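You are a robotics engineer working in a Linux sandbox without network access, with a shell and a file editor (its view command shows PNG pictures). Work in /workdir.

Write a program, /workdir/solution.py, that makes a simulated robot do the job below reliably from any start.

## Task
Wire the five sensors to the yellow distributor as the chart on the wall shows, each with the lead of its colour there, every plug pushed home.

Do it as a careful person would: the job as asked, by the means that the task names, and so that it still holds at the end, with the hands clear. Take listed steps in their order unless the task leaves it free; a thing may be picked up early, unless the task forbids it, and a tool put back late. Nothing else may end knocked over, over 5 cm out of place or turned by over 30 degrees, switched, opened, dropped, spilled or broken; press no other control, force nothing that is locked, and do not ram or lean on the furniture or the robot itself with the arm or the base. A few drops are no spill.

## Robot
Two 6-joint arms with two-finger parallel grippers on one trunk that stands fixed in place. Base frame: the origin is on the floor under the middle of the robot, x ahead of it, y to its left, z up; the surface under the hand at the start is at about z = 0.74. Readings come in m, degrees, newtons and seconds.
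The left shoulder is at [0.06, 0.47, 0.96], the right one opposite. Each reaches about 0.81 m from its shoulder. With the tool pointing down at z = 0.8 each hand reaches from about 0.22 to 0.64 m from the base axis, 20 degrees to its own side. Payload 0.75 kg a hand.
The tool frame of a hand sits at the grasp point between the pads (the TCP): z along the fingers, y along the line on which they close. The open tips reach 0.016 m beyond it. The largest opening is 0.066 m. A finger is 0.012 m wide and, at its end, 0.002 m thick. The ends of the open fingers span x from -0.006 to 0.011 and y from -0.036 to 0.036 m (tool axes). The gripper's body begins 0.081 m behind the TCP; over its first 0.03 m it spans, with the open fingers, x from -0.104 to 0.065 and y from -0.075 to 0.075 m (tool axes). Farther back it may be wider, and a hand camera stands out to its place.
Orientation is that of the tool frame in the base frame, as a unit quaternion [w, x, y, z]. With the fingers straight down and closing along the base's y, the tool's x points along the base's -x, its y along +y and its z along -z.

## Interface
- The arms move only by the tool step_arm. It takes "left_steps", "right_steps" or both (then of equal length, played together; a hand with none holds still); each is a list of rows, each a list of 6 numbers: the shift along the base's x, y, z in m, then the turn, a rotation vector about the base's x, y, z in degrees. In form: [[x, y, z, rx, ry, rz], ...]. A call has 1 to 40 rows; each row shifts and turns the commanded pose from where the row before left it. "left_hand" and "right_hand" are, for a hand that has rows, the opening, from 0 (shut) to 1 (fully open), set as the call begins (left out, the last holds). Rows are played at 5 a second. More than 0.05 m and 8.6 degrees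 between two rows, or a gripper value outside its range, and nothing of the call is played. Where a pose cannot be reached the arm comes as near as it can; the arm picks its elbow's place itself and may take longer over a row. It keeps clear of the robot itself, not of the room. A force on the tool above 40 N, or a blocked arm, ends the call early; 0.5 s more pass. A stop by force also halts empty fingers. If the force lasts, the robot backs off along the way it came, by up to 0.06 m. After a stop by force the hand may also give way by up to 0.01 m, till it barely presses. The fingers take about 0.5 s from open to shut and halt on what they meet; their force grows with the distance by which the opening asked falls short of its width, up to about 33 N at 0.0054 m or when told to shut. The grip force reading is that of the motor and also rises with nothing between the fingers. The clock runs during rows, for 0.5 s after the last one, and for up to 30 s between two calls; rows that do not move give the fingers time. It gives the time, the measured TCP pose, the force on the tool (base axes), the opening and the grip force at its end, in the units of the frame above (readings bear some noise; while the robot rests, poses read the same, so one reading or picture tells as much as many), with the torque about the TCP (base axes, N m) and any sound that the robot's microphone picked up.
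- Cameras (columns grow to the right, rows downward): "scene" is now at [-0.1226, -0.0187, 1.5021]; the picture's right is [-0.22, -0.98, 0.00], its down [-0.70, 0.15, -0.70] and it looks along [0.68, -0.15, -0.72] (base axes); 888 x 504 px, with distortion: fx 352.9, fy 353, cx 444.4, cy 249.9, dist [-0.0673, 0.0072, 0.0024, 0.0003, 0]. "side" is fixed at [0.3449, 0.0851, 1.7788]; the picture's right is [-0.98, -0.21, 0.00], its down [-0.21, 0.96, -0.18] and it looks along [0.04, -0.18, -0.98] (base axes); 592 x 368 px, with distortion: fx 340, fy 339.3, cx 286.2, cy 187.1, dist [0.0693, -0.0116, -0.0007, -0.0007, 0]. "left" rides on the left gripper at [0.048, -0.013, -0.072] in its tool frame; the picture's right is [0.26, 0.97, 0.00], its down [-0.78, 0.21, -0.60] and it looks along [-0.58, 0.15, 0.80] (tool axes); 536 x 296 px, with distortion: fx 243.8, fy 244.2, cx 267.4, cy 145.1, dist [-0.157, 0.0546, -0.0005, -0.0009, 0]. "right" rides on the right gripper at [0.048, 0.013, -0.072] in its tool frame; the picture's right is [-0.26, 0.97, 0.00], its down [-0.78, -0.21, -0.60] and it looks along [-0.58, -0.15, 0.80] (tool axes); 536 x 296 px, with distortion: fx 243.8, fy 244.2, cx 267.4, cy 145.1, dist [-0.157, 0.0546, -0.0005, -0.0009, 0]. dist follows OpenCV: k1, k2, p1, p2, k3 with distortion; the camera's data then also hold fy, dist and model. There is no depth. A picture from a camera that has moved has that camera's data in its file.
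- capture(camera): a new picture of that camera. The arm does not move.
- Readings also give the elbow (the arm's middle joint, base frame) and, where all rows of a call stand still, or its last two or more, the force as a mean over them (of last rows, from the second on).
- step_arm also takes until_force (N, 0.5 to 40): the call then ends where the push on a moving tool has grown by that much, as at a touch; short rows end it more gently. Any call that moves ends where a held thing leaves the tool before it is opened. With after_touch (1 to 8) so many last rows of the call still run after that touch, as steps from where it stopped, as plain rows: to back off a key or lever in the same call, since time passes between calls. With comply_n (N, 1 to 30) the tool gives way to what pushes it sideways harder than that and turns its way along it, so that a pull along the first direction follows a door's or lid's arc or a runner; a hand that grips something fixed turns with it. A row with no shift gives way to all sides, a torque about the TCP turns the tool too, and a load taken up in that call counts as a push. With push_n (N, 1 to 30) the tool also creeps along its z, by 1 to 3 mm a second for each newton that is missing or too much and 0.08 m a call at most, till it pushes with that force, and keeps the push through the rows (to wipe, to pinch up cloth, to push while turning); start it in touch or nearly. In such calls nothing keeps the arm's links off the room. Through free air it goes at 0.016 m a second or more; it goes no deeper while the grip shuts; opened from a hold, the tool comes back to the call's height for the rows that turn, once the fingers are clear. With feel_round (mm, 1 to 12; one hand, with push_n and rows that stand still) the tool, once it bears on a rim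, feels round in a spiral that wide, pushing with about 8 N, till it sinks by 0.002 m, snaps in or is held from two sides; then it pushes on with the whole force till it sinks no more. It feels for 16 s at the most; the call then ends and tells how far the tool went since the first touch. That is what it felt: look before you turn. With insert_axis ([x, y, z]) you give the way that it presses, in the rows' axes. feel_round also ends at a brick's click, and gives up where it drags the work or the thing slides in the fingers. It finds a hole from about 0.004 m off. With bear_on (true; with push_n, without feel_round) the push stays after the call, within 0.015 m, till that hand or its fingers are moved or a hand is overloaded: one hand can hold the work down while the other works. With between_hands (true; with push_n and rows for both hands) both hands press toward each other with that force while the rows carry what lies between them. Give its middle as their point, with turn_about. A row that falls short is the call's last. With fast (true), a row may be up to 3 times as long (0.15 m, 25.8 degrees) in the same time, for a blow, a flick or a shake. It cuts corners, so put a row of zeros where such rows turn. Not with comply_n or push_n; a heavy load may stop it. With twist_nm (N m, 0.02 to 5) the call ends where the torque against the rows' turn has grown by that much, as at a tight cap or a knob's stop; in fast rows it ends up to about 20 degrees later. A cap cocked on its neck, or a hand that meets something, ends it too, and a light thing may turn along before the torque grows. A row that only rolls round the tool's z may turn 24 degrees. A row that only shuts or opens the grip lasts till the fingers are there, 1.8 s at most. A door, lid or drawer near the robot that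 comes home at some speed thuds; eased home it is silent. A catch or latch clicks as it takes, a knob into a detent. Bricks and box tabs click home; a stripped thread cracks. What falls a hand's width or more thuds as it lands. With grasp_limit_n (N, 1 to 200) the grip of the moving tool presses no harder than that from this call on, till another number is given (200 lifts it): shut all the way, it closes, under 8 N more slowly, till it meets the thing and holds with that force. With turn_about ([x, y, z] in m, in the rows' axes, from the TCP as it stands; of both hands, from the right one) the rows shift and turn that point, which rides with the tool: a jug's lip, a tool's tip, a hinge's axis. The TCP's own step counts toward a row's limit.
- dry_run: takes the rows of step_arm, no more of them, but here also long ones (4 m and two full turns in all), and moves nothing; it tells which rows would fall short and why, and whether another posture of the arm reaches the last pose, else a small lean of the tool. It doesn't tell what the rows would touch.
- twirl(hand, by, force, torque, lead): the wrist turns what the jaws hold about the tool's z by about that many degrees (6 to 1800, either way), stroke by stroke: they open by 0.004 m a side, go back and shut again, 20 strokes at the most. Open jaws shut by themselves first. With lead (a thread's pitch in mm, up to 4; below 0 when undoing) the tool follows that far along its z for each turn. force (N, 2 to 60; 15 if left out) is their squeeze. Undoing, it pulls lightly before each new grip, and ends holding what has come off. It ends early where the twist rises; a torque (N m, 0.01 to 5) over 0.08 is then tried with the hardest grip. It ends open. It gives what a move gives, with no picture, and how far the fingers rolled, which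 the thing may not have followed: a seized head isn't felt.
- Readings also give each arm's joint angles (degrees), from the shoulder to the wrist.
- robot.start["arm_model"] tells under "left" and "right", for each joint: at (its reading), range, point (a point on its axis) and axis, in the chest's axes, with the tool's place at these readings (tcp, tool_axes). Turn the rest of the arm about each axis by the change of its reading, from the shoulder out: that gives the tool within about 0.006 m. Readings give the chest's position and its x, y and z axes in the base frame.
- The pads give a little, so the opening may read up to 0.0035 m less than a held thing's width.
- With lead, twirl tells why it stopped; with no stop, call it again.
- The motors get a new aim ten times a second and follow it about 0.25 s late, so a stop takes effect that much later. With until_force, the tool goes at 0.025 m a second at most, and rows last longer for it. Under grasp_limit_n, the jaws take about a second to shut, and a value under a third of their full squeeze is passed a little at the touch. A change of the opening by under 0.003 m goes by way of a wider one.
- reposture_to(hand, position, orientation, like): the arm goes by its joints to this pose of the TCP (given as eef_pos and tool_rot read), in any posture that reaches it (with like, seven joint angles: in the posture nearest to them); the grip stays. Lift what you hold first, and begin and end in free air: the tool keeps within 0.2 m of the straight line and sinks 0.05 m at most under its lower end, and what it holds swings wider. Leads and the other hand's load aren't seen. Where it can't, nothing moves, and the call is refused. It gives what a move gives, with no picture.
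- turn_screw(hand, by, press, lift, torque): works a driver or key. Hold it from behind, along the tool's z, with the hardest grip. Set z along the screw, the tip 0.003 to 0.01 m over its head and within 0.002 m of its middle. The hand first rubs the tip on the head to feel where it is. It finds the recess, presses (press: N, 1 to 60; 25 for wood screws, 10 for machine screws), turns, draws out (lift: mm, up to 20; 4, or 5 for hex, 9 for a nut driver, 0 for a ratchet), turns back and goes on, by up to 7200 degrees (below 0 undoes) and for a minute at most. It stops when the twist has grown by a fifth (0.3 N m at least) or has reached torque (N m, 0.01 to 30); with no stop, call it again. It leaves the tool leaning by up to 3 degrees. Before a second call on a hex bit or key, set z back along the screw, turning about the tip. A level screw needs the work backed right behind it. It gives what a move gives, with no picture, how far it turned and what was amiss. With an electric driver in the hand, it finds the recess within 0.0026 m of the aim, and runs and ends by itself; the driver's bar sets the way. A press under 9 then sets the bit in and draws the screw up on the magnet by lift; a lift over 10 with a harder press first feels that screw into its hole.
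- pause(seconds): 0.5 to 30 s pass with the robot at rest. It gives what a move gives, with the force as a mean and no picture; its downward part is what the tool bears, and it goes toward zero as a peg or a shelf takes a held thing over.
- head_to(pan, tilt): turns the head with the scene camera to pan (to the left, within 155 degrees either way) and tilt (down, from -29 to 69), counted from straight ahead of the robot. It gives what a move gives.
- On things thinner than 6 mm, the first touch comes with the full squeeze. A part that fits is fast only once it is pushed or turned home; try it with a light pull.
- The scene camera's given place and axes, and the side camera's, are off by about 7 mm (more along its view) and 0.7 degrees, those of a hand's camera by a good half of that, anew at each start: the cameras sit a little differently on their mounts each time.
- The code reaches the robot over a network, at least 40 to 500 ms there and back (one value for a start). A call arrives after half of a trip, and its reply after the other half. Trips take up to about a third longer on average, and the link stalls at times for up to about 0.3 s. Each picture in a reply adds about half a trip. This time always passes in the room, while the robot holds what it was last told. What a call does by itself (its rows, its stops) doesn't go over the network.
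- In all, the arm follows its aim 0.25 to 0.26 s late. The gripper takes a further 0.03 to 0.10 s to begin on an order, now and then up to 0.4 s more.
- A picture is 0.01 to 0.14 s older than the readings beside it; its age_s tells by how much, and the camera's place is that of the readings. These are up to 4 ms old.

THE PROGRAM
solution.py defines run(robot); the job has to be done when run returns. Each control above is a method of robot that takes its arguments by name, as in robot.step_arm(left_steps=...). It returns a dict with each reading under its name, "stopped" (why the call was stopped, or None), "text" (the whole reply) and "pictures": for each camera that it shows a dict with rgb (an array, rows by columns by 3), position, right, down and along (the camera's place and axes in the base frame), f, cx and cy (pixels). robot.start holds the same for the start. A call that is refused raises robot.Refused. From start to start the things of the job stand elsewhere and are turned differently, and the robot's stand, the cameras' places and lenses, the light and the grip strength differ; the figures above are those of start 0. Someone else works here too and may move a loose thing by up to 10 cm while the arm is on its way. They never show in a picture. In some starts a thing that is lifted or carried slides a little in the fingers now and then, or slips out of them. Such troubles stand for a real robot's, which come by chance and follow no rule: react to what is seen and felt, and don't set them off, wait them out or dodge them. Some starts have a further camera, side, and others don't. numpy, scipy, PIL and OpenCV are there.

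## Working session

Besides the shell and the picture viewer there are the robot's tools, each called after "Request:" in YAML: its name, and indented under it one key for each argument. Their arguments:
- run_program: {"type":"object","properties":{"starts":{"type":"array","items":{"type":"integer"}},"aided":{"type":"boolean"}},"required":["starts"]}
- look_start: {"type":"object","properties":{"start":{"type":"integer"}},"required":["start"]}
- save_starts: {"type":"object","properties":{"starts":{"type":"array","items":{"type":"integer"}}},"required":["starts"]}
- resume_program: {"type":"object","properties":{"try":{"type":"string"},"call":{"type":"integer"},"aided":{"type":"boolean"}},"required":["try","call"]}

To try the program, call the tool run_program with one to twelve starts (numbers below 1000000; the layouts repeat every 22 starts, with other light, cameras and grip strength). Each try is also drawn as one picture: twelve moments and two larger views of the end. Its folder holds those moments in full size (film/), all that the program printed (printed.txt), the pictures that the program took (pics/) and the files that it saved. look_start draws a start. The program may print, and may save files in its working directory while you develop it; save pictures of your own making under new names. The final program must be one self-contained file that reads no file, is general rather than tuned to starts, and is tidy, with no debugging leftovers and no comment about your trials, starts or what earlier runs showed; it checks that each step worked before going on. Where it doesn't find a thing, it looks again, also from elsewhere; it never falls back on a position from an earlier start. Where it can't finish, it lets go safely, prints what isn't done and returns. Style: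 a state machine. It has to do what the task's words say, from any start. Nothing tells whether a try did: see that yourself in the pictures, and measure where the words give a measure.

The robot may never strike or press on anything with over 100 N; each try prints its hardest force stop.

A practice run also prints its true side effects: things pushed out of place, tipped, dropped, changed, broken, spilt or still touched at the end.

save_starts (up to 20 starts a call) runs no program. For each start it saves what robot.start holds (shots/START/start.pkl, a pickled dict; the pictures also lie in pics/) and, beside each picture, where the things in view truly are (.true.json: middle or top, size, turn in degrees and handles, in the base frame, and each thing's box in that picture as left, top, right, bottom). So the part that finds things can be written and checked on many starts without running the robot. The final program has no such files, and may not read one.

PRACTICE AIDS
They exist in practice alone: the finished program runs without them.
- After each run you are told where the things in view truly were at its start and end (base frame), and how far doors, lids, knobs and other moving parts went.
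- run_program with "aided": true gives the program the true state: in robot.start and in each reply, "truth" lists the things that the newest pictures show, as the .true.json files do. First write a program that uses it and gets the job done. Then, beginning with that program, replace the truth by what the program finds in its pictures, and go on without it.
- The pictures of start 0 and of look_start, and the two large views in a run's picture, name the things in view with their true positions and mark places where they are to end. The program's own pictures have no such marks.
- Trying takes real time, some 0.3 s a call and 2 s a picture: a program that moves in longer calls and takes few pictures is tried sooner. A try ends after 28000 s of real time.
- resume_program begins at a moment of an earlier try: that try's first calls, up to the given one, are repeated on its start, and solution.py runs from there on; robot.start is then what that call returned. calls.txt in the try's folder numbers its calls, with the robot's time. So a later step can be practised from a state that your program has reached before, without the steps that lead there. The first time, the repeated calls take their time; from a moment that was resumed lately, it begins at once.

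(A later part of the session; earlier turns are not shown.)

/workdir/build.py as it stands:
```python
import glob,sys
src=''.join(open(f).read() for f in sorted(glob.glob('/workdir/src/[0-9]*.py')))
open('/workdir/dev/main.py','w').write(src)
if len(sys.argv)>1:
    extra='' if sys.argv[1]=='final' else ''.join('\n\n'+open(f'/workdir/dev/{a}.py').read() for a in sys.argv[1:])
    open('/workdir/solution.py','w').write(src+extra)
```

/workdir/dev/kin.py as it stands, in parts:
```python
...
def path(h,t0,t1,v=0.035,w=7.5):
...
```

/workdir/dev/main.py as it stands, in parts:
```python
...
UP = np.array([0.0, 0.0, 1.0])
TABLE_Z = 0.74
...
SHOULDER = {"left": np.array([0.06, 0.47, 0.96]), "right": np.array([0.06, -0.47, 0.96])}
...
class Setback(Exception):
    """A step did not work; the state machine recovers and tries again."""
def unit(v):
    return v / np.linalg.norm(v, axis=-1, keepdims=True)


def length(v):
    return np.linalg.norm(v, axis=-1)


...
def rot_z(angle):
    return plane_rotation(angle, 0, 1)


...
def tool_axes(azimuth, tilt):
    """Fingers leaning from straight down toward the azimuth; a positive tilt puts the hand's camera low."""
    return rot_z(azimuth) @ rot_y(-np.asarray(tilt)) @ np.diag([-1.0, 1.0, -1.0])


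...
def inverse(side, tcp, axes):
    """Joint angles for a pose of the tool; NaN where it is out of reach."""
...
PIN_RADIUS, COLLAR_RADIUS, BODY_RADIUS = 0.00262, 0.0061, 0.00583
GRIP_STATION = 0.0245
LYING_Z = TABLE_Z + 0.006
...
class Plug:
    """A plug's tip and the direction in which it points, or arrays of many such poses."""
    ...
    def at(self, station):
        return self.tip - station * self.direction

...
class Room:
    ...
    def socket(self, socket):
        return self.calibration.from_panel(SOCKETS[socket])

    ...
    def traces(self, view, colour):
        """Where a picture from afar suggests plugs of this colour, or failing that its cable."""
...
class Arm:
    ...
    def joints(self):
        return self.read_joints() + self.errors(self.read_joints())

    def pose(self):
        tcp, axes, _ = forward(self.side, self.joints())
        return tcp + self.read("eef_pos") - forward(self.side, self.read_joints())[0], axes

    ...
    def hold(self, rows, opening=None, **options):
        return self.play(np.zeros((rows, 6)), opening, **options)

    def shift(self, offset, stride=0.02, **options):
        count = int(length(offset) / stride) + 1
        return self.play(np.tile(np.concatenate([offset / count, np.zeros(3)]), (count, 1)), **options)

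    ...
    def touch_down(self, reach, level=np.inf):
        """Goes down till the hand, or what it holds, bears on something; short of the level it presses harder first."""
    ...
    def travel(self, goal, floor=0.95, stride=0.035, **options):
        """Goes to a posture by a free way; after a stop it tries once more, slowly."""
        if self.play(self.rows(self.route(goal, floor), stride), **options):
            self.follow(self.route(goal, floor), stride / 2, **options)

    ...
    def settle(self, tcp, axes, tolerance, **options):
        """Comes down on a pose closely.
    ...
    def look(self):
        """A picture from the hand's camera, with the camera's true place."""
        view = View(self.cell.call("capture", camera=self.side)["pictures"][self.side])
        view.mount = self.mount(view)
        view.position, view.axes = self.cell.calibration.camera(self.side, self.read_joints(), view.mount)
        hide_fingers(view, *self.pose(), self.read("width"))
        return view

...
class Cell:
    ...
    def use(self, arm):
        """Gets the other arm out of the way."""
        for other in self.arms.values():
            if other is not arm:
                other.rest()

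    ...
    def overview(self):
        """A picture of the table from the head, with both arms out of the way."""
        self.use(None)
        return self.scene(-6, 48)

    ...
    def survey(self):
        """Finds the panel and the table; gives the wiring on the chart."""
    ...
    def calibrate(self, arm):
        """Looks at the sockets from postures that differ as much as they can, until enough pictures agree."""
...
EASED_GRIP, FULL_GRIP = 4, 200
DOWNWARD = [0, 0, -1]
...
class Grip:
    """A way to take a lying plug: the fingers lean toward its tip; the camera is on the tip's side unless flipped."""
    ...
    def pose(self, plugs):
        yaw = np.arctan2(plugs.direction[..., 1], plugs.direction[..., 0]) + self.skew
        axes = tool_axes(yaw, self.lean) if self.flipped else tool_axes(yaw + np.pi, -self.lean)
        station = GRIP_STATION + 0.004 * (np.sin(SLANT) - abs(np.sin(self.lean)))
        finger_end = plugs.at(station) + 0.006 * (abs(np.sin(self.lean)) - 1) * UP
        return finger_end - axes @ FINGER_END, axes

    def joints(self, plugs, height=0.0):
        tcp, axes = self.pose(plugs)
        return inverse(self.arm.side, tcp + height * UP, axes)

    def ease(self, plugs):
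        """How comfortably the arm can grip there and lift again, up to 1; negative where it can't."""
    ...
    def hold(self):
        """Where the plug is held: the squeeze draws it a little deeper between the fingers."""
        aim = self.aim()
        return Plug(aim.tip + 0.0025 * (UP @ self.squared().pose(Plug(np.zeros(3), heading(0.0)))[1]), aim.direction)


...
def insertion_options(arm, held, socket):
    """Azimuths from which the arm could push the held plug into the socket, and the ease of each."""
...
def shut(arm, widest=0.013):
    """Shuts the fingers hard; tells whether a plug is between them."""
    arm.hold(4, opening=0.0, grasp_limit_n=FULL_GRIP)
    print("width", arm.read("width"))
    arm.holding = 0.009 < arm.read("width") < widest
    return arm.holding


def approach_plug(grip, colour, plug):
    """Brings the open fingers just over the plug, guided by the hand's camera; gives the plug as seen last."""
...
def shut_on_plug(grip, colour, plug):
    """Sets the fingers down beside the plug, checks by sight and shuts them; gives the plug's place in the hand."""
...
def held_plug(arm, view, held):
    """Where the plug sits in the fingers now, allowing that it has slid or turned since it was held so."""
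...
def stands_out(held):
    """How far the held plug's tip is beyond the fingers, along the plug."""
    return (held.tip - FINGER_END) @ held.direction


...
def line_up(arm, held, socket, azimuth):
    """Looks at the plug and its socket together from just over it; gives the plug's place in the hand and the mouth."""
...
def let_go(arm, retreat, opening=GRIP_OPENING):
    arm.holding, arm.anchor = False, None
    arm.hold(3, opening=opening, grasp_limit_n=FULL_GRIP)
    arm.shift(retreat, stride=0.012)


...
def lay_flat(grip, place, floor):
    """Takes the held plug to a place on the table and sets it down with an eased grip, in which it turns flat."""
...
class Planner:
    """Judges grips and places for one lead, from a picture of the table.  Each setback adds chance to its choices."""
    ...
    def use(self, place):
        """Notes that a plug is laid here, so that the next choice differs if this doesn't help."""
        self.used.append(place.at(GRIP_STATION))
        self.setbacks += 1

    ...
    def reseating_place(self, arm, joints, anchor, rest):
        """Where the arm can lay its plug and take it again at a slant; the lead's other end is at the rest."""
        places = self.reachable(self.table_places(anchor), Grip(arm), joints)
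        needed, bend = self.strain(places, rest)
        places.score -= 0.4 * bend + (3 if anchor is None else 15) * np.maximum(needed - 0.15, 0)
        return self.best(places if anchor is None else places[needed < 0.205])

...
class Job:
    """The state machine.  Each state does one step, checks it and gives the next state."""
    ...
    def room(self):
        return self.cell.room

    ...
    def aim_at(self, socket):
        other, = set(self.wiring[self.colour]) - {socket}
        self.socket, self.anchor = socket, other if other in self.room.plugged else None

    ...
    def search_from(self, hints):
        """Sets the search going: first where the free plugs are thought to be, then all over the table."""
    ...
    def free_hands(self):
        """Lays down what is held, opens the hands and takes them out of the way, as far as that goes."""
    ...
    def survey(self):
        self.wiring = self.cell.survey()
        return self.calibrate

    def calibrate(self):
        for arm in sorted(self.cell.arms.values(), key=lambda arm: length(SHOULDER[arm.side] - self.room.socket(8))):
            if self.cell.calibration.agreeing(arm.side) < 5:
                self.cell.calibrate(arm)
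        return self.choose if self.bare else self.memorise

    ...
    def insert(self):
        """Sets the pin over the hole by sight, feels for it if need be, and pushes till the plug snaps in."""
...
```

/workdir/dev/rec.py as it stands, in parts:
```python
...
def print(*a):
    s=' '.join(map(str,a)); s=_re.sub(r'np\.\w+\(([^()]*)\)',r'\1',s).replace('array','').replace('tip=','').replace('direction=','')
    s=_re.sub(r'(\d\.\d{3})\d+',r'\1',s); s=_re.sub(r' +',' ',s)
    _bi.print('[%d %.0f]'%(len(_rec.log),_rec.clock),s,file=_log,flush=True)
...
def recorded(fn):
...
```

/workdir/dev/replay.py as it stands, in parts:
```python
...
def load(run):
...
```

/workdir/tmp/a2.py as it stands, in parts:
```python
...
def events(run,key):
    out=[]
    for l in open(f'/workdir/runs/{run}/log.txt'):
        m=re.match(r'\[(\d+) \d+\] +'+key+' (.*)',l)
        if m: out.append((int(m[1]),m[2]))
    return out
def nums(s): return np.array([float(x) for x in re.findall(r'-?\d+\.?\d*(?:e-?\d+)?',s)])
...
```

```bash
cd /workdir && export OMP_NUM_THREADS=1 && cat > tmp/r5.py <<'E'
import sys,glob; sys.path.insert(0,'/workdir/tmp')
from a2 import *
for num in sys.argv[1:]:
  out=[]
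  for d in sorted(glob.glob(f'/workdir/runs/{num}_start*')):
    run=d.split('/')[-1]
    log,extra=pickle.load(open(f'{d}/log.pkl','rb')); S=extra.get('states',[])
    rs=events(run,'reseated'); tk=events(run,'take'); ge=events(run,'grip error')
    for k,(a,b) in enumerate(zip(S,S[1:])):
        if a[1]!='reseat' or S[k-1][1]!='take': continue
        R=[nums(e[1]) for e in rs if a[0]<e[0]<=b[0]]
        T=nums([e for e in tk if e[0]<=a[0]][-1][1].split('Plug')[0])
        G=nums([e for e in ge if e[0]<=a[0]][-1][1])
        out.append((round(T[0]),'A' if a[4] else '-',round(G[4]) if len(G)>4 else 0,' '.join('%d/%d'%(np.degrees(np.arcsin(r[3])),r[7]*1e3) for r in R)))
  print(num,len(out)); 
  for lean in (5,25): print(lean,' | '.join('%s%d %s'%o[1:] for o in sorted(out) if o[0]==lean))
E
python tmp/r5.py 016 018 023
```

```text
016 87
5 --19 66/24 | --10 64/23 54/25 | --9 59/24 49/26 | --9 59/25 46/26 | --9 63/24 48/26 | --8 60/26 47/29 | --6 61/26 47/26 | --5 59/23 44/19 | --5 62/31 46/38 | --5 69/22 | --4 62/25 47/24 | --4 62/27 50/28 | --1 59/25 45/23 | -5 64/26 58/29 | A-26 59/24 42/10 | A-25 58/20 47/22 | A-24 54/21 | A-24 58/23 24/17 | A-24 59/23 47/38 | A-22 54/22 | A-22 67/24 53/31 | A-20 62/21 47/18 | A-19 62/23 | A-19 66/25 49/21 | A-17 62/23 46/31 | A-16 53/21 | A-15 63/25 48/17 | A-13 16/2 | A-12 66/24 47/22 | A-12 72/23 31/19 | A-11  | A-11 66/24 18/22 | A-10 62/26 49/28 | A-9 52/25 | A-9 75/26 52/33 | A-8 59/23 44/20 | A-8 66/27 47/24 | A-7 59/22 | A-7 60/27 46/25 | A-7 61/25 48/30 | A-6 52/26 | A-6 59/23 55/20 | A-6 59/27 47/27 | A-6 60/24 47/31 | A-6 63/23 45/30 | A-6 75/22 | A-6 76/26 45/29 | A-5 63/27 49/32 | A-4 15/10 47/20 | A-4 61/23 45/32 | A-2 60/25 44/28 | A-1 67/23 49/17
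25 --10 47/26 | --5 60/26 | --4 49/28 | --4 56/24 | --4 60/27 49/29 | --4 61/23 | --3 57/27 46/28 | --3 60/23 | --3 60/24 45/25 | --1 55/24 46/23 | --1 58/23 55/24 | --1 58/29 | --1 66/31 | -1 56/24 54/28 | A-23 35/18 | A-16 59/25 34/21 | A-12 42/23 | A-11 56/25 43/25 | A-10 56/23 46/31 | A-8 46/25 | A-8 57/26 45/22 | A-7 43/20 | A-7 55/23 | A-7 55/24 46/27 | A-6 57/26 33/14 | A-6 59/26 49/24 | A-5 51/23 | A-5 54/24 | A-5 57/27 55/26 | A-4 50/20 | A-4 52/23 | A-4 54/20 | A-4 57/25 50/33 | A-3 53/22 | A0 54/27
018 80
5 --9 46/25 | --8 48/30 | --8 49/23 | --8 49/26 | --7 44/24 | --7 48/27 | --6 41/27 | --6 48/36 | --5 46/37 | --5 48/28 | --5 51/36 | --4 52/26 | --3  | --2 51/30 | --1 52/28 | A-27 47/24 | A-25 45/18 | A-23  | A-22 35/22 | A-20  | A-20  | A-20 23/18 | A-20 36/18 | A-19 48/16 | A-15 47/24 | A-12 42/7 | A-12 45/23 | A-11 47/38 | A-10 -10/-3 | A-10 38/21 | A-10 48/13 | A-10 48/17 | A-8 -1/4 | A-8 42/20 | A-8 49/34 | A-8 50/28 | A-7  | A-7 46/16 | A-7 46/35 | A-7 67/31 | A-6 44/23 | A-6 44/29 | A-6 52/24 | A-5  | A-5 46/36 | A-5 46/39 | A-5 48/29 | A-5 49/26 | A-4  | A-4 43/31 | A-4 45/30 | A-4 45/38 | A-4 48/40 | A-3 47/31 | A-2 46/29 | A-1 49/27 | A8 47/20
25 --4 45/24 | --3 0/5 | --2  | --2 47/32 | -0 46/29 | A-13  | A-9 44/24 | A-8 16/-3 | A-8 47/31 | A-7 47/36 | A-5 45/21 | A-4 40/27 | A-3 43/26 | A-3 44/9 | A-3 45/3 | A-3 48/20 | A-3 51/32 | A-2 44/22 | A-2 44/32 | A-2 48/23 | A-1 11/-2 | A-1 4/17 | A-1 47/26
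023 102
5 --15 44/25 | --9 46/21 | --9 48/26 | --8 49/27 | --6 43/23 | --6 49/25 | --6 54/25 | --5 45/26 | --5 48/26 | --5 50/33 | --2 45/25 | A-26 47/22 | A-22  | A-22 49/25 | A-21 25/24 | A-21 45/17 | A-20  | A-20 42/21 | A-19 17/8 | A-19 30/14 | A-19 39/19 | A-19 41/22 | A-18 44/24 | A-17 46/5 | A-17 47/24 | A-15 46/21 | A-14 33/18 | A-13  | A-13 28/18 | A-13 46/23 | A-13 47/26 | A-12 -5/2 | A-11 48/35 | A-10 48/24 | A-10 48/27 | A-10 51/30 | A-9 45/29 | A-9 47/25 | A-8 36/17 | A-8 44/27 | A-8 46/27 | A-8 48/35 | A-7  | A-7 50/22 | A-7 58/33 | A-6 36/13 | A-6 47/23 | A-6 47/29 | A-6 47/30 | A-6 47/31 | A-6 47/33 | A-6 48/35 | A-6 56/40 | A-5 47/20 | A-5 47/20 | A-5 47/23 | A-5 48/37 | A-4 28/11 | A-3 20/5 | A-3 39/21 | A-3 48/27 | A-3 49/20 | A-2 64/24 | A-1 58/31 | A-1 59/26 | A1  | A3 56/24
25 --8 48/26 | --4 36/23 | --4 47/26 | --4 49/27 | --3 44/26 | --3 47/23 | --2 47/29 | -0 46/23 | A-27 19/15 | A-22 29/18 | A-19 34/16 | A-17 31/24 | A-14 28/18 | A-13 29/28 | A-12 34/17 | A-12 47/26 | A-10  | A-10 48/39 | A-9 30/19 | A-9 6/-2 | A-6 45/28 | A-5 44/28 | A-4 44/22 | A-3 46/25 | A-3 48/32 | A-2 47/31 | A-2 48/30 | A-1 45/9 | A-1 47/37 | A-1 48/20 | A-1 48/32 | A0 48/36 | A0 51/31 | A2 45/34 | A2 47/35
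```

```bash
cd /workdir && export OMP_NUM_THREADS=1 && cat > tmp/r6.py <<'E'
import sys,glob; sys.path.insert(0,'/workdir/tmp')
from a2 import *
import collections
D=collections.defaultdict(list)
for num in sys.argv[1:]:
  for d in sorted(glob.glob(f'/workdir/runs/{num}_start*')):
    run=d.split('/')[-1]
    log,extra=pickle.load(open(f'{d}/log.pkl','rb')); S=extra.get('states',[])
    rs=events(run,'reseated'); tk=events(run,'take'); ge=events(run,'grip error'); hv=events(run,'hover')
    dep=lambda r:(16-(r[2]-r[0]*r[5]/r[3]),np.degrees(np.arcsin(r[3])),r[0]/r[3])
    for k,(a,b) in enumerate(zip(S,S[1:])):
        if S[k-1][1]!='take': continue
        T=nums([e for e in tk if e[0]<=a[0]][-1][1].split('Plug')[0])
        if a[1]=='reseat':
            R=[nums(e[1]) for e in rs if a[0]<e[0]<=b[0]]
            for j,r in enumerate(R):
                if r[6]>1.25 and r[3]>0.55: D[num,round(T[0]),j].append(dep(r))
            if b[1]=='carry' and R and R[-1][6]>1.25:
                H=[nums(e[1]) for e in hv if e[0]>b[0]]
                if H and H[0][6]>1.25: D[num,'hover-reseated',0].append(np.array(dep(H[0]))-dep(R[-1]))
        if a[1]=='carry':
            H=[nums(e[1]) for e in hv if e[0]>a[0]]
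            if H and H[0][6]>1.25: D[num,'direct',0].append(dep(H[0]))
for k,v in D.items(): print(k,len(v),np.median(v,0).round(1),np.std(v,0).round(1))
E
python tmp/r6.py 016 023
```

```text
Traceback (most recent call last):
  File "/workdir/tmp/r6.py", line 13, in <module>
    T=nums([e for e in tk if e[0]<=a[0]][-1][1].split('Plug')[0])
           ~~~~~~~~~~~~~~~~~~~~~~~~~~~~~^^^^
IndexError: list index out of range
```

```bash
cd /workdir && export OMP_NUM_THREADS=1 && sed -i "s/if S\[k-1\]\[1\]!='take': continue/if k==0 or S[k-1][1]!='take': continue/" tmp/r6.py && python tmp/r6.py 016 023
```

```text
('016', 'direct', 0) 65 [ 5.2 49.2 28.8] [3.9 6.  3.1]
('016', 5, 0) 38 [ 9.3 61.2 29.4] [3.2 5.3 2.3]
('016', 5, 1) 23 [ 6.3 47.6 28.9] [3.1 2.6 4.9]
('016', 25, 0) 21 [ 6.9 57.4 29.6] [3.3 6.7 1.9]
('016', 'hover-reseated', 0) 39 [-1.1  1.7  0.1] [4.5 2.9 3.4]
('016', 25, 1) 5 [ 6.8 50.  30.4] [2.1 4.  3.3]
('023', 5, 0) 38 [ 6.8 47.6 29.9] [3.  5.7 6. ]
('023', 'hover-reseated', 0) 45 [-1.3  1.9 -0.2] [2.3 3.5 1.1]
('023', 25, 0) 17 [ 6.7 47.6 30.6] [3.2 4.5 6.1]
('023', 'direct', 0) 62 [ 5.1 49.8 29.1] [4.  7.8 3.3]
```

```bash
cd /workdir && export OMP_NUM_THREADS=1 && cat dev/rec.py | head -70; cat > dev/exp6.py <<'E'
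WALL_LIMIT=620
def exp(robot):
    job=Job(robot); job.survey(); c=job.cell
    for arm in sorted(c.arms.values(), key=lambda arm: length(SHOULDER[arm.side] - job.room.socket(8))): c.calibrate(arm)
    view=c.overview(); k=0
    job.colour='yellow'; job.aim_at(2); job.planner=Planner(c,view,'yellow',0)
    hints=job.room.traces(deepcopy(view),'yellow')
    variants=[(0.09,0.003,46),(0.09,0.0,46),(0.09,0.0045,46),(0.44,0.003,46),(0.09,0.003,42),(0.09,0.003,49),(0.44,0.0,46)]
    for k in range(14):
        lean,lift,L=variants[k%len(variants)]
        try:
            st=job.search_from(hints)
            while st.__name__=='find': st=st()
            opts=[(Grip(a,lean).ease(p),p,Grip(a,lean)) for p in job.plugs for a in c.arms.values()]
            e,plug,grip=max(opts,key=lambda o:o[0]); arm=grip.arm; job.grip=grip
            if e<0: lean=0.09; e,plug,grip=max([(Grip(a,lean).ease(p),p,Grip(a,lean)) for p in job.plugs for a in c.arms.values()],key=lambda o:o[0]); arm=grip.arm; job.grip=grip
            c.use(arm); plug=approach_plug(grip,'yellow',plug)
            arm.touch_down(0.026); tcp,axes=arm.pose(); z0=tcp[2]
            if lift: arm.settle(grip.pose(plug)[0]*[1,1,0]+(z0+lift)*UP,grip.pose(plug)[1],0.001)
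            got=(arm.pose()[0][2]-z0)*1e3
            if not shut(arm): raise Setback('missed')
            job.other_end=plug.at(0.15)
            place=job.planner.reseating_place(arm,arm.joints(),None,job.other_end)
            g=Grip(arm,np.radians(L)); lay_flat(g,place,0.82)
            corner=(arm.pose()[0]+arm.pose()[1]@[-0.006,0,0.016])[2]
            arm.hold(4,grasp_limit_n=FULL_GRIP)
            h=held_plug(arm,arm.look(),Grip(arm,np.radians(36)).hold())
            t=min([t for t in _rec.truth if t['name']=='yellow plug'],key=lambda t:length(np.array(t['centre'])-arm.pose()[0]))
            print('RES lean %d lift %.1f got %.1f L %d (%.1f) corner %.1f: tilt %.0f out %.0f depth %.1f s %.2f truth'%(np.degrees(lean),lift*1e3,got,L,np.degrees(np.arccos(-arm.pose()[1][2,2])),(corner-TABLE_Z)*1e3,np.degrees(np.arcsin(h.direction[0])),stands_out(h)*1e3,16-1e3*(h.tip[2]-h.tip[0]*h.direction[2]/h.direction[0]),h.score),t['centre'][2],t.get('tilt'))
            let_go(arm,0.04*UP); hints=[place.at(GRIP_STATION)]
        except Setback as s:
            print('Setback',s); job.free_hands()
run=recorded(exp)
E
python build.py rec exp6
```

```text
import pickle as _pk, time as _tm, traceback as _tb, builtins as _bi, re as _re, datetime as _dt
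np.set_printoptions(precision=3,suppress=True,linewidth=200)
_log=None; _rec=None; WALL_LIMIT=3300
def _now(): return _dt.datetime.now().timestamp()
_t0=_now()
class _Out(BaseException): pass
def print(*a):
    s=' '.join(map(str,a)); s=_re.sub(r'np\.\w+\(([^()]*)\)',r'\1',s).replace('array','').replace('tip=','').replace('direction=','')
    s=_re.sub(r'(\d\.\d{3})\d+',r'\1',s); s=_re.sub(r' +',' ',s)
    _bi.print('[%d %.0f]'%(len(_rec.log),_rec.clock),s,file=_log,flush=True)
class Rec:
    def __init__(s,r): s.r=r; s.start=r.start; s.Refused=r.Refused; s.log=[]; s.clock=0; s.truth=r.start.get('truth'); s.extra={}
    def __getattr__(s,n):
        def f(**k):
            if _now()-_t0>WALL_LIMIT or s.clock>2*WALL_LIMIT or len(s.log)>1500: raise _Out()
            r=getattr(s.r,n)(**k); s.clock=r.get('clock',s.clock); s.truth=r.get('truth',s.truth)
            s.log.append((n,k,{a:b for a,b in r.items() if a!='pictures'}))
            x=' | '.join(l for l in r['text'].split('\n') if not l.startswith(("stops so far",'clock','left_','right_','chest','head pan','left joints','right joints')))
            x=x.replace('; the commanded pose is now the measured one','').replace(' hand)',')').replace('tool went since the first touch','went').replace('approached as far as the arm can','')
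            if n=='step_arm' and x and 'changed by as much' not in x: print('     >',x[:300])
            return r
        return f
def recorded(fn):
    def run(robot):
        global _log,_rec,_t0
        _t0=_now()
        _log=open('log.txt','w'); _rec=Rec(robot)
        try: fn(_rec); print('END')
        except _Out: print('WATCHDOG')
        except Exception: _tb.print_exc(file=_log); _bi.print('CRASH')
        finally:
            print('wall %.0f cpu %.0f'%(_now()-_t0,_tm.process_time())); _pk.dump((_rec.log,_rec.extra),open('log.pkl','wb'))
    return run
```

Request:
run_program:
  starts: [0,1,2,3]
  aided: true

```text
start 0: the program ran to its end; ended at 548 s after 353 calls; force stops 0; side effects: none; picture: runs/025_start0/film.png
truly, at the start (base frame, m): yellow lead middle [0.46, -0.347, 0.743]; yellow plug middle [0.387, -0.281, 0.746], turned -119.0 degrees; yellow plug middle [0.364, -0.321, 0.746], turned -119.0 degrees; blue lead middle [0.468, 0.192, 0.744]; blue plug middle [0.389, 0.253, 0.746], turned -115.0 degrees; blue plug middle [0.37, 0.211, 0.746], turned -114.0 degrees; orange lead middle [0.361, 0.098, 0.744]; orange plug middle [0.272, 0.056, 0.746], turned -55.0 degrees; orange plug middle [0.299, 0.018, 0.746], turned -54.0 degrees; grey lead middle [0.321, -0.325, 0.743]; grey plug middle [0.229, -0.279, 0.746], turned -79.0 degrees; grey plug middle [0.239, -0.324, 0.746], turned -79.0 degrees; black lead middle [0.368, 0.203, 0.743]; black plug middle [0.27, 0.22, 0.746], turned -86.0 degrees; black plug middle [0.273, 0.174, 0.746], turned -86.0 degrees
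truly, at the end (base frame, m): yellow lead middle [0.487, -0.351, 0.744]; yellow plug middle [0.379, -0.29, 0.746], turned -108.0 degrees; yellow plug middle [0.444, -0.466, 0.75], turned -25.0 degrees; blue lead middle [0.468, 0.192, 0.744]; blue plug middle [0.389, 0.253, 0.746], turned -115.0 degrees; blue plug middle [0.37, 0.211, 0.746], turned -114.0 degrees; orange lead middle [0.361, 0.098, 0.744]; orange plug middle [0.272, 0.056, 0.746], turned -55.0 degrees; orange plug middle [0.299, 0.018, 0.746], turned -54.0 degrees; grey lead middle [0.32, -0.325, 0.743]; grey plug middle [0.228, -0.278, 0.746], turned -79.0 degrees; grey plug middle [0.239, -0.324, 0.746], turned -79.0 degrees; black lead middle [0.368, 0.203, 0.743]; black plug middle [0.27, 0.22, 0.746], turned -86.0 degrees; black plug middle [0.273, 0.174, 0.746], turned -86.0 degrees; nozzle shaft middle [0.231, -0.815, 0.777], turned -90.0 degrees

start 1: the program ran to its end; ended at 683 s after 359 calls; force stops 0; side effects: none; picture: runs/025_start1/film.png
truly, at the start (base frame, m): yellow lead middle [0.47, -0.303, 0.743]; yellow plug middle [0.374, -0.274, 0.746], turned -93.0 degrees; yellow plug middle [0.372, -0.32, 0.746], turned -93.0 degrees; blue lead middle [0.396, 0.219, 0.743]; blue plug middle [0.3, 0.247, 0.746], turned -93.0 degrees; blue plug middle [0.297, 0.201, 0.746], turned -93.0 degrees; orange lead middle [0.27, 0.082, 0.744]; orange plug middle [0.219, 0.063, 0.746], turned -106.0 degrees; orange plug middle [0.206, 0.019, 0.746], turned -106.0 degrees; grey lead middle [0.3, -0.393, 0.743]; grey plug middle [0.238, -0.314, 0.746], turned -129.0 degrees; grey plug middle [0.209, -0.35, 0.746], turned -129.0 degrees; black lead middle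 [0.394, 0.356, 0.743]; black plug middle [0.294, 0.363, 0.746], turned -81.0 degrees; black plug middle [0.302, 0.318, 0.746], turned -81.0 degrees
truly, at the end (base frame, m): yellow lead middle [0.466, -0.378, 0.744]; yellow plug middle [0.367, -0.315, 0.746], turned -112.0 degrees; yellow plug middle [0.394, -0.467, 0.751], turned -50.0 degrees; blue lead middle [0.396, 0.219, 0.743]; blue plug middle [0.3, 0.247, 0.746], turned -93.0 degrees; blue plug middle [0.297, 0.201, 0.746], turned -93.0 degrees; orange lead middle [0.27, 0.082, 0.744]; orange plug middle [0.219, 0.063, 0.746], turned -106.0 degrees; orange plug middle [0.206, 0.019, 0.746], turned -106.0 degrees; grey lead middle [0.3, -0.393, 0.743]; grey plug middle [0.238, -0.314, 0.746], turned -129.0 degrees; grey plug middle [0.209, -0.35, 0.746], turned -129.0 degrees; black lead middle [0.394, 0.356, 0.743]; black plug middle [0.294, 0.363, 0.746], turned -81.0 degrees; black plug middle [0.302, 0.318, 0.746], turned -81.0 degrees; nozzle shaft middle [0.181, -0.815, 0.777], turned -90.0 degrees

start 2: the program ran to its end; ended at 582 s after 314 calls; force stops 0; side effects: none; picture: runs/025_start2/film.png
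truly, at the start (base frame, m): yellow lead middle [0.31, -0.335, 0.746]; yellow plug middle [0.229, -0.271, 0.746], turned -99.0 degrees; yellow plug middle [0.222, -0.316, 0.746], turned -99.0 degrees; blue lead middle [0.455, 0.129, 0.743]; blue plug middle [0.36, 0.162, 0.746], turned -96.0 degrees; blue plug middle [0.355, 0.117, 0.746], turned -96.0 degrees; orange lead middle [0.49, 0.004, 0.743]; orange plug middle [0.419, 0.062, 0.746], turned -130.0 degrees; orange plug middle [0.39, 0.026, 0.746], turned -130.0 degrees; grey lead middle [0.329, -0.406, 0.743]; grey plug middle [0.232, -0.431, 0.746], turned -63.0 degrees; grey plug middle [0.254, -0.472, 0.746], turned -63.0 degrees; black lead middle [0.326, 0.1, 0.743]; black plug middle [0.229, 0.12, 0.746], turned -89.0 degrees; black plug middle [0.23, 0.074, 0.746], turned -89.0 degrees
truly, at the end (base frame, m): yellow lead middle [0.358, -0.374, 0.745]; yellow plug middle [0.239, -0.303, 0.746], turned -99.0 degrees; yellow plug middle [0.372, -0.502, 0.748], turned 25.0 degrees; blue lead middle [0.455, 0.129, 0.743]; blue plug middle [0.36, 0.162, 0.746], turned -96.0 degrees; blue plug middle [0.355, 0.117, 0.746], turned -96.0 degrees; orange lead middle [0.49, 0.004, 0.743]; orange plug middle [0.419, 0.062, 0.746], turned -130.0 degrees; orange plug middle [0.39, 0.026, 0.746], turned -130.0 degrees; grey lead middle [0.329, -0.405, 0.743]; grey plug middle [0.232, -0.431, 0.746], turned -63.0 degrees; grey plug middle [0.254, -0.472, 0.746], turned -62.0 degrees; black lead middle [0.326, 0.1, 0.743]; black plug middle [0.229, 0.12, 0.746], turned -89.0 degrees; black plug middle [0.23, 0.074, 0.746], turned -89.0 degrees; door middle [0.516, 0.799, 0.999], turned to 0.0 degrees (shut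 0.0, open 100.0)
truly, parts that move: door turns from 0 (shut) to 100 (open) degrees: 0 at the start, 0 to 0 on the way, 0 at the end

start 3: the program ran to its end; ended at 611 s after 359 calls; force stops 0; side effects: none; picture: runs/025_start3/film.png
truly, at the start (base frame, m): yellow lead middle [0.556, -0.374, 0.743]; yellow plug middle [0.464, -0.334, 0.746], turned -100.0 degrees; yellow plug middle [0.456, -0.379, 0.746], turned -100.0 degrees; blue lead middle [0.353, 0.123, 0.743]; blue plug middle [0.276, 0.187, 0.746], turned -116.0 degrees; blue plug middle [0.256, 0.146, 0.746], turned -116.0 degrees; orange lead middle [0.366, 0.045, 0.744]; orange plug middle [0.278, 0.01, 0.746], turned -64.0 degrees; orange plug middle [0.298, -0.031, 0.746], turned -64.0 degrees; grey lead middle [0.4, -0.423, 0.743]; grey plug middle [0.3, -0.444, 0.746], turned -59.0 degrees; grey plug middle [0.324, -0.483, 0.746], turned -59.0 degrees; black lead middle [0.451, 0.241, 0.743]; black plug middle [0.365, 0.29, 0.746], turned -106.0 degrees; black plug middle [0.352, 0.246, 0.746], turned -106.0 degrees
truly, at the end (base frame, m): yellow lead middle [0.507, -0.464, 0.744]; yellow plug middle [0.449, -0.348, 0.746], turned -145.0 degrees; yellow plug middle [0.421, -0.559, 0.75], turned -45.0 degrees; blue lead middle [0.353, 0.123, 0.743]; blue plug middle [0.276, 0.187, 0.746], turned -116.0 degrees; blue plug middle [0.256, 0.146, 0.746], turned -116.0 degrees; orange lead middle [0.366, 0.045, 0.744]; orange plug middle [0.278, 0.01, 0.746], turned -64.0 degrees; orange plug middle [0.298, -0.031, 0.746], turned -64.0 degrees; grey lead middle [0.4, -0.423, 0.743]; grey plug middle [0.3, -0.444, 0.746], turned -58.0 degrees; grey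 plug middle [0.324, -0.483, 0.746], turned -59.0 degrees; black lead middle [0.451, 0.241, 0.743]; black plug middle [0.365, 0.29, 0.746], turned -106.0 degrees; black plug middle [0.352, 0.246, 0.746], turned -106.0 degrees; nozzle shaft middle [0.281, -0.865, 0.777], turned -90.0 degrees
```

```bash
cd /workdir && grep -h "RES\|Setback" runs/025_start*/log.txt | sed 's/^\[[0-9 ]*\] //' | sort -k3,3n -k5,5n -k9,9n | cut -c1-140
```

```text
Setback the yellow plug lies awkwardly for this grip
Setback the yellow plug lies awkwardly for this grip
Setback the yellow plug lies awkwardly for this grip
RES lean 5 lift 0.0 got 0.0 L 46 (46.0) corner -2.8: tilt 61 out 26 depth 12.4 s 1.44 truth 0.752 109
RES lean 5 lift 0.0 got 0.0 L 46 (46.2) corner -2.7: tilt 66 out 28 depth 13.7 s 1.36 truth 0.754 115
RES lean 5 lift 0.0 got 0.0 L 46 (46.3) corner -1.0: tilt 60 out 25 depth 9.1 s 1.36 truth 0.75 108
RES lean 5 lift 0.0 got 0.0 L 46 (46.4) corner -1.0: tilt 66 out 28 depth 12.0 s 1.24 truth 0.753 115
RES lean 5 lift 0.0 got 0.0 L 46 (46.4) corner -2.9: tilt 58 out 26 depth 8.4 s 1.25 truth 0.75 106
RES lean 5 lift 0.0 got 0.0 L 46 (46.6) corner -1.2: tilt 69 out 32 depth 14.3 s 1.39 truth 0.756 118
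RES lean 5 lift 0.0 got 0.0 L 46 (46.7) corner -1.0: tilt 63 out 26 depth 11.2 s 1.41 truth 0.753 112
RES lean 5 lift 3.0 got 2.2 L 42 (42.3) corner -0.8: tilt 65 out 28 depth 8.7 s 1.37 truth 0.751 109
RES lean 5 lift 3.0 got 2.4 L 42 (42.1) corner -2.8: tilt 54 out 27 depth 6.4 s 1.42 truth 0.748 98
RES lean 5 lift 3.0 got 2.4 L 42 (42.4) corner -1.1: tilt 66 out 27 depth 11.0 s 1.22 truth 0.751 110
RES lean 5 lift 3.0 got 2.5 L 42 (42.1) corner -1.0: tilt 70 out 30 depth 10.7 s 1.18 truth 0.753 115
RES lean 5 lift 3.0 got 2.6 L 42 (42.3) corner -2.5: tilt 64 out 29 depth 10.8 s 1.41 truth 0.752 109
RES lean 5 lift 3.0 got 2.7 L 42 (42.6) corner -0.8: tilt 63 out 28 depth 9.3 s 1.46 truth 0.751 108
RES lean 5 lift 3.0 got 3.6 L 42 (42.4) corner -2.4: tilt 52 out 26 depth 6.5 s 1.30 truth 0.747 96
RES lean 5 lift 3.0 got 3.7 L 42 (42.2) corner -2.7: tilt 66 out 30 depth 10.1 s 1.37 truth 0.751 110
RES lean 5 lift 3.0 got 2.4 L 46 (46.1) corner -2.9: tilt 52 out 25 depth 8.4 s 1.38 truth 0.749 100
RES lean 5 lift 3.0 got 2.6 L 46 (46.5) corner -2.5: tilt 60 out 25 depth 11.1 s 1.40 truth 0.751 109
RES lean 5 lift 3.0 got 3.0 L 46 (46.1) corner -0.8: tilt 59 out 27 depth 8.3 s 1.43 truth 0.75 107
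RES lean 5 lift 3.0 got 3.3 L 46 (46.2) corner 2.9: tilt 47 out 30 depth 0.9 s 1.40 truth 0.747 96
RES lean 5 lift 3.0 got 3.4 L 46 (46.6) corner -2.7: tilt 49 out 26 depth 7.7 s 1.47 truth 0.748 97
RES lean 5 lift 3.0 got 3.5 L 46 (46.3) corner -1.2: tilt 62 out 30 depth 10.4 s 1.33 truth 0.752 110
RES lean 5 lift 3.0 got 3.7 L 46 (46.2) corner -1.1: tilt 53 out 27 depth 8.5 s 1.37 truth 0.748 100
RES lean 5 lift 3.0 got 3.0 L 49 (49.1) corner 1.8: tilt 62 out 28 depth 8.7 s 1.27 truth 0.754 115
RES lean 5 lift 3.0 got 3.1 L 49 (49.1) corner 0.8: tilt 58 out 27 depth 5.2 s 1.30 truth 0.751 110
RES lean 5 lift 3.0 got 3.1 L 49 (49.1) corner 2.8: tilt 72 out 29 depth 7.6 s 1.22 truth 0.757 124
RES lean 5 lift 3.0 got 3.2 L 49 (48.9) corner 0.5: tilt 59 out 25 depth 6.2 s 1.29 truth 0.751 110
RES lean 5 lift 3.0 got 3.3 L 49 (49.2) corner 1.1: tilt 71 out 29 depth 8.7 s 1.26 truth 0.756 122
RES lean 5 lift 3.0 got 3.4 L 49 (49.1) corner 1.8: tilt 66 out 30 depth 9.9 s 1.36 truth 0.755 117
RES lean 5 lift 3.0 got 3.4 L 49 (49.5) corner 2.4: tilt 66 out 29 depth 7.3 s 1.31 truth 0.754 118
RES lean 5 lift 3.0 got 3.8 L 49 (48.9) corner 3.7: tilt 72 out 30 depth 9.1 s 1.11 truth 0.757 124
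RES lean 5 lift 4.5 got 4.2 L 46 (46.6) corner -1.2: tilt 60 out 29 depth 9.8 s 1.29 truth 0.75 108
RES lean 5 lift 4.5 got 4.5 L 46 (46.1) corner -0.9: tilt 58 out 30 depth 6.9 s 1.42 truth 0.749 105
RES lean 5 lift 4.5 got 4.6 L 46 (46.3) corner -2.7: tilt 57 out 28 depth 8.5 s 1.45 truth 0.749 104
RES lean 5 lift 4.5 got 4.8 L 46 (46.2) corner -2.8: tilt 40 out 26 depth 9.1 s 1.17 truth 0.746 90
RES lean 5 lift 4.5 got 4.8 L 46 (46.3) corner -2.7: tilt 59 out 29 depth 9.0 s 1.44 truth 0.75 107
RES lean 5 lift 4.5 got 4.8 L 46 (46.4) corner -1.1: tilt 58 out 30 depth 6.3 s 1.47 truth 0.749 105
RES lean 5 lift 4.5 got 5.7 L 46 (46.5) corner -1.0: tilt 58 out 30 depth 8.3 s 1.56 truth 0.749 105
RES lean 25 lift 0.0 got 0.0 L 46 (46.1) corner -2.7: tilt 53 out 25 depth 7.2 s 1.28 truth 0.748 101
RES lean 25 lift 0.0 got 0.0 L 46 (46.2) corner -2.8: tilt 57 out 25 depth 8.6 s 1.37 truth 0.75 106
RES lean 25 lift 0.0 got 0.0 L 46 (46.4) corner -1.0: tilt 64 out 26 depth 12.7 s 1.45 truth 0.751 109
RES lean 25 lift 0.0 got 0.0 L 46 (46.4) corner -2.6: tilt 60 out 25 depth 10.9 s 1.38 truth 0.751 109
RES lean 25 lift 0.0 got 0.0 L 46 (46.5) corner -1.0: tilt 59 out 25 depth 9.0 s 1.39 truth 0.75 108
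RES lean 25 lift 0.0 got 0.0 L 46 (46.5) corner -2.8: tilt 63 out 25 depth 11.6 s 1.36 truth 0.751 111
RES lean 25 lift 0.0 got 0.0 L 46 (46.6) corner -1.2: tilt 64 out 27 depth 11.7 s 1.21 truth 0.752 112
RES lean 25 lift 0.0 got 0.0 L 46 (46.6) corner -1.5: tilt 60 out 26 depth 9.4 s 1.40 truth 0.75 109
RES lean 25 lift 3.0 got 2.4 L 46 (46.6) corner -2.8: tilt 40 out 24 depth 7.9 s 1.15 truth 0.746 90
RES lean 25 lift 3.0 got 2.6 L 46 (46.3) corner -2.2: tilt 56 out 25 depth 8.6 s 1.42 truth 0.749 103
RES lean 25 lift 3.0 got 2.7 L 46 (46.3) corner -1.0: tilt 56 out 26 depth 8.8 s 1.33 truth 0.749 103
RES lean 25 lift 3.0 got 2.7 L 46 (46.5) corner -2.6: tilt 58 out 28 depth 8.7 s 1.39 truth 0.749 106
RES lean 25 lift 3.0 got 2.9 L 46 (46.6) corner -1.3: tilt 57 out 26 depth 9.6 s 1.29 truth 0.749 105
RES lean 25 lift 3.0 got 3.3 L 46 (46.4) corner -0.9: tilt 55 out 26 depth 7.5 s 1.42 truth 0.749 103
RES lean 25 lift 3.0 got 3.6 L 46 (46.2) corner -1.7: tilt 44 out 26 depth 3.1 s 1.24 truth 0.747 90
RES lean 25 lift 3.0 got 3.7 L 46 (46.3) corner -1.0: tilt 49 out 25 depth 6.1 s 1.42 truth 0.747 97
```

```bash
cd /workdir && export OMP_NUM_THREADS=1 && cat > dev/exp7.py <<'E'
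WALL_LIMIT=800
def upright_axes(held, azimuth):
    tilt=np.arctan2(held.direction[0], held.direction[2])
    axes = tool_axes(0.0, tilt if 0.66<tilt<0.94 else 0.8)
    d=axes@held.direction
    roll = Rotation.from_rotvec(np.cross(d, unit(d*[1,0,1]))).as_matrix()
    return rot_z(azimuth) @ roll @ axes
def desc(h): return 'tilt %.0f out %.0f x0 %.0f depth %.1f s %.2f'%(np.degrees(np.arctan2(h.direction[0],h.direction[2])),stands_out(h)*1e3,1e3*h.tip[0]/h.direction[0],16-1e3*(h.tip[2]-h.tip[0]*h.direction[2]/h.direction[0]),h.score)
def stand_up(arm,held,start,axes,force,push):
    lean=(axes@held.direction)*[1,1,0]; way=unit(lean); lever=stands_out(held)+0.004
    goal=start+lever*lean
    arm.settle(start+PIN_RADIUS*lean-0.003*way+0.004*UP,axes,0.001)
    arm.shift(-0.012*UP,stride=0.002,until_force=3)
    f=lambda: ((arm.pose()[0]-start)@np.array([way,np.cross(UP,way),UP]).T*1e3).round(1)
    msg='goal %.1f touch %s'%((goal-start)@way*1e3,f())
    if force<200: arm.hold(2,grasp_limit_n=force)
    for _ in range(3):
        rest=(goal-arm.pose()[0])@way
        if rest<0.0015: break
        arm.shift((rest+0.001)*way,stride=0.0015,push_n=push,insert_axis=DOWNWARD)
        msg+=' %s'%f()
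    arm.hold(3,grasp_limit_n=FULL_GRIP)
    arm.shift(0.025*UP,stride=0.006)
    d=axes.T@-UP
    return Plug(held.at(lever)+lever*d,d),msg
def exp(robot):
    job=Job(robot); job.survey(); c=job.cell
    for arm in sorted(c.arms.values(), key=lambda arm: length(SHOULDER[arm.side] - job.room.socket(8))): c.calibrate(arm)
    view=c.overview(); k=0
    job.colour='yellow'; job.aim_at(2); job.planner=Planner(c,view,'yellow',0)
    hints=job.room.traces(deepcopy(view),'yellow')
    variants=[(0.09,10,2),(0.44,10,2),(0.09,200,3),(0.09,5,1),(0.44,200,3),(0.09,15,4),(0.44,5,1)]
    k0=int(abs(robot.start['left_eef_pos'][0])*1e4)%7
    for k in range(14):
        lean,force,push=variants[(k+k0)%len(variants)]
        try:
            st=job.search_from(hints)
            while st.__name__=='find': st=st()
            arm=c.arms['right']
            e,plug,grip=max([(Grip(arm,lean).ease(p),p,Grip(arm,lean)) for p in job.plugs],key=lambda o:o[0]); job.grip=grip
            if e<0: lean=0.09; e,plug,grip=max([(Grip(arm,lean).ease(p),p,Grip(arm,lean)) for p in job.plugs],key=lambda o:o[0]); job.grip=grip
            c.use(arm); plug=approach_plug(grip,'yellow',plug)
            held=shut_on_plug(grip,'yellow',plug); job.other_end=plug.at(0.15); job.anchor=None
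            socket=(10,5,9,4)[k%4]
            az,ease=insertion_options(arm,Grip(arm).hold(),socket); az=az[(np.minimum(ease,0.7)-0.2*np.abs(az)).argmax()]
            axes=upright_axes(held,az)
            arm.travel(inverse(arm.side,job.room.socket(socket)+0.03*UP-axes@held.tip,axes),floor=0.87,stride=0.025)
            held=held_plug(arm,arm.look(),held)
            held,mouth=line_up(arm,held,socket,az); axes=upright_axes(held,az); before=desc(held)
            guess,msg=stand_up(arm,held,mouth-axes@held.tip,axes,force,push)
            held=held_plug(arm,arm.look(),guess)
            t=min([t for t in _rec.truth if t['name']=='yellow plug'],key=lambda t:length(np.array(t['centre'])-arm.pose()[0]))
            print('RES lean %d force %d push %d sock %d | %s | %s | %s | truth %s'%(np.degrees(lean),force,push,socket,before,msg,desc(held),t.get('tilt')))
            place=job.planner.reseating_place(arm,arm.joints(),None,np.array([0.35,-0.25,LYING_Z]))
            lay_flat(Grip(arm),place,0.87)
            let_go(arm,0.04*UP); hints=[place.at(GRIP_STATION)]
        except Setback as s:
            print('Setback',s); job.free_hands()
run=recorded(exp)
E
python build.py rec exp7
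```

```text
(no output)
```

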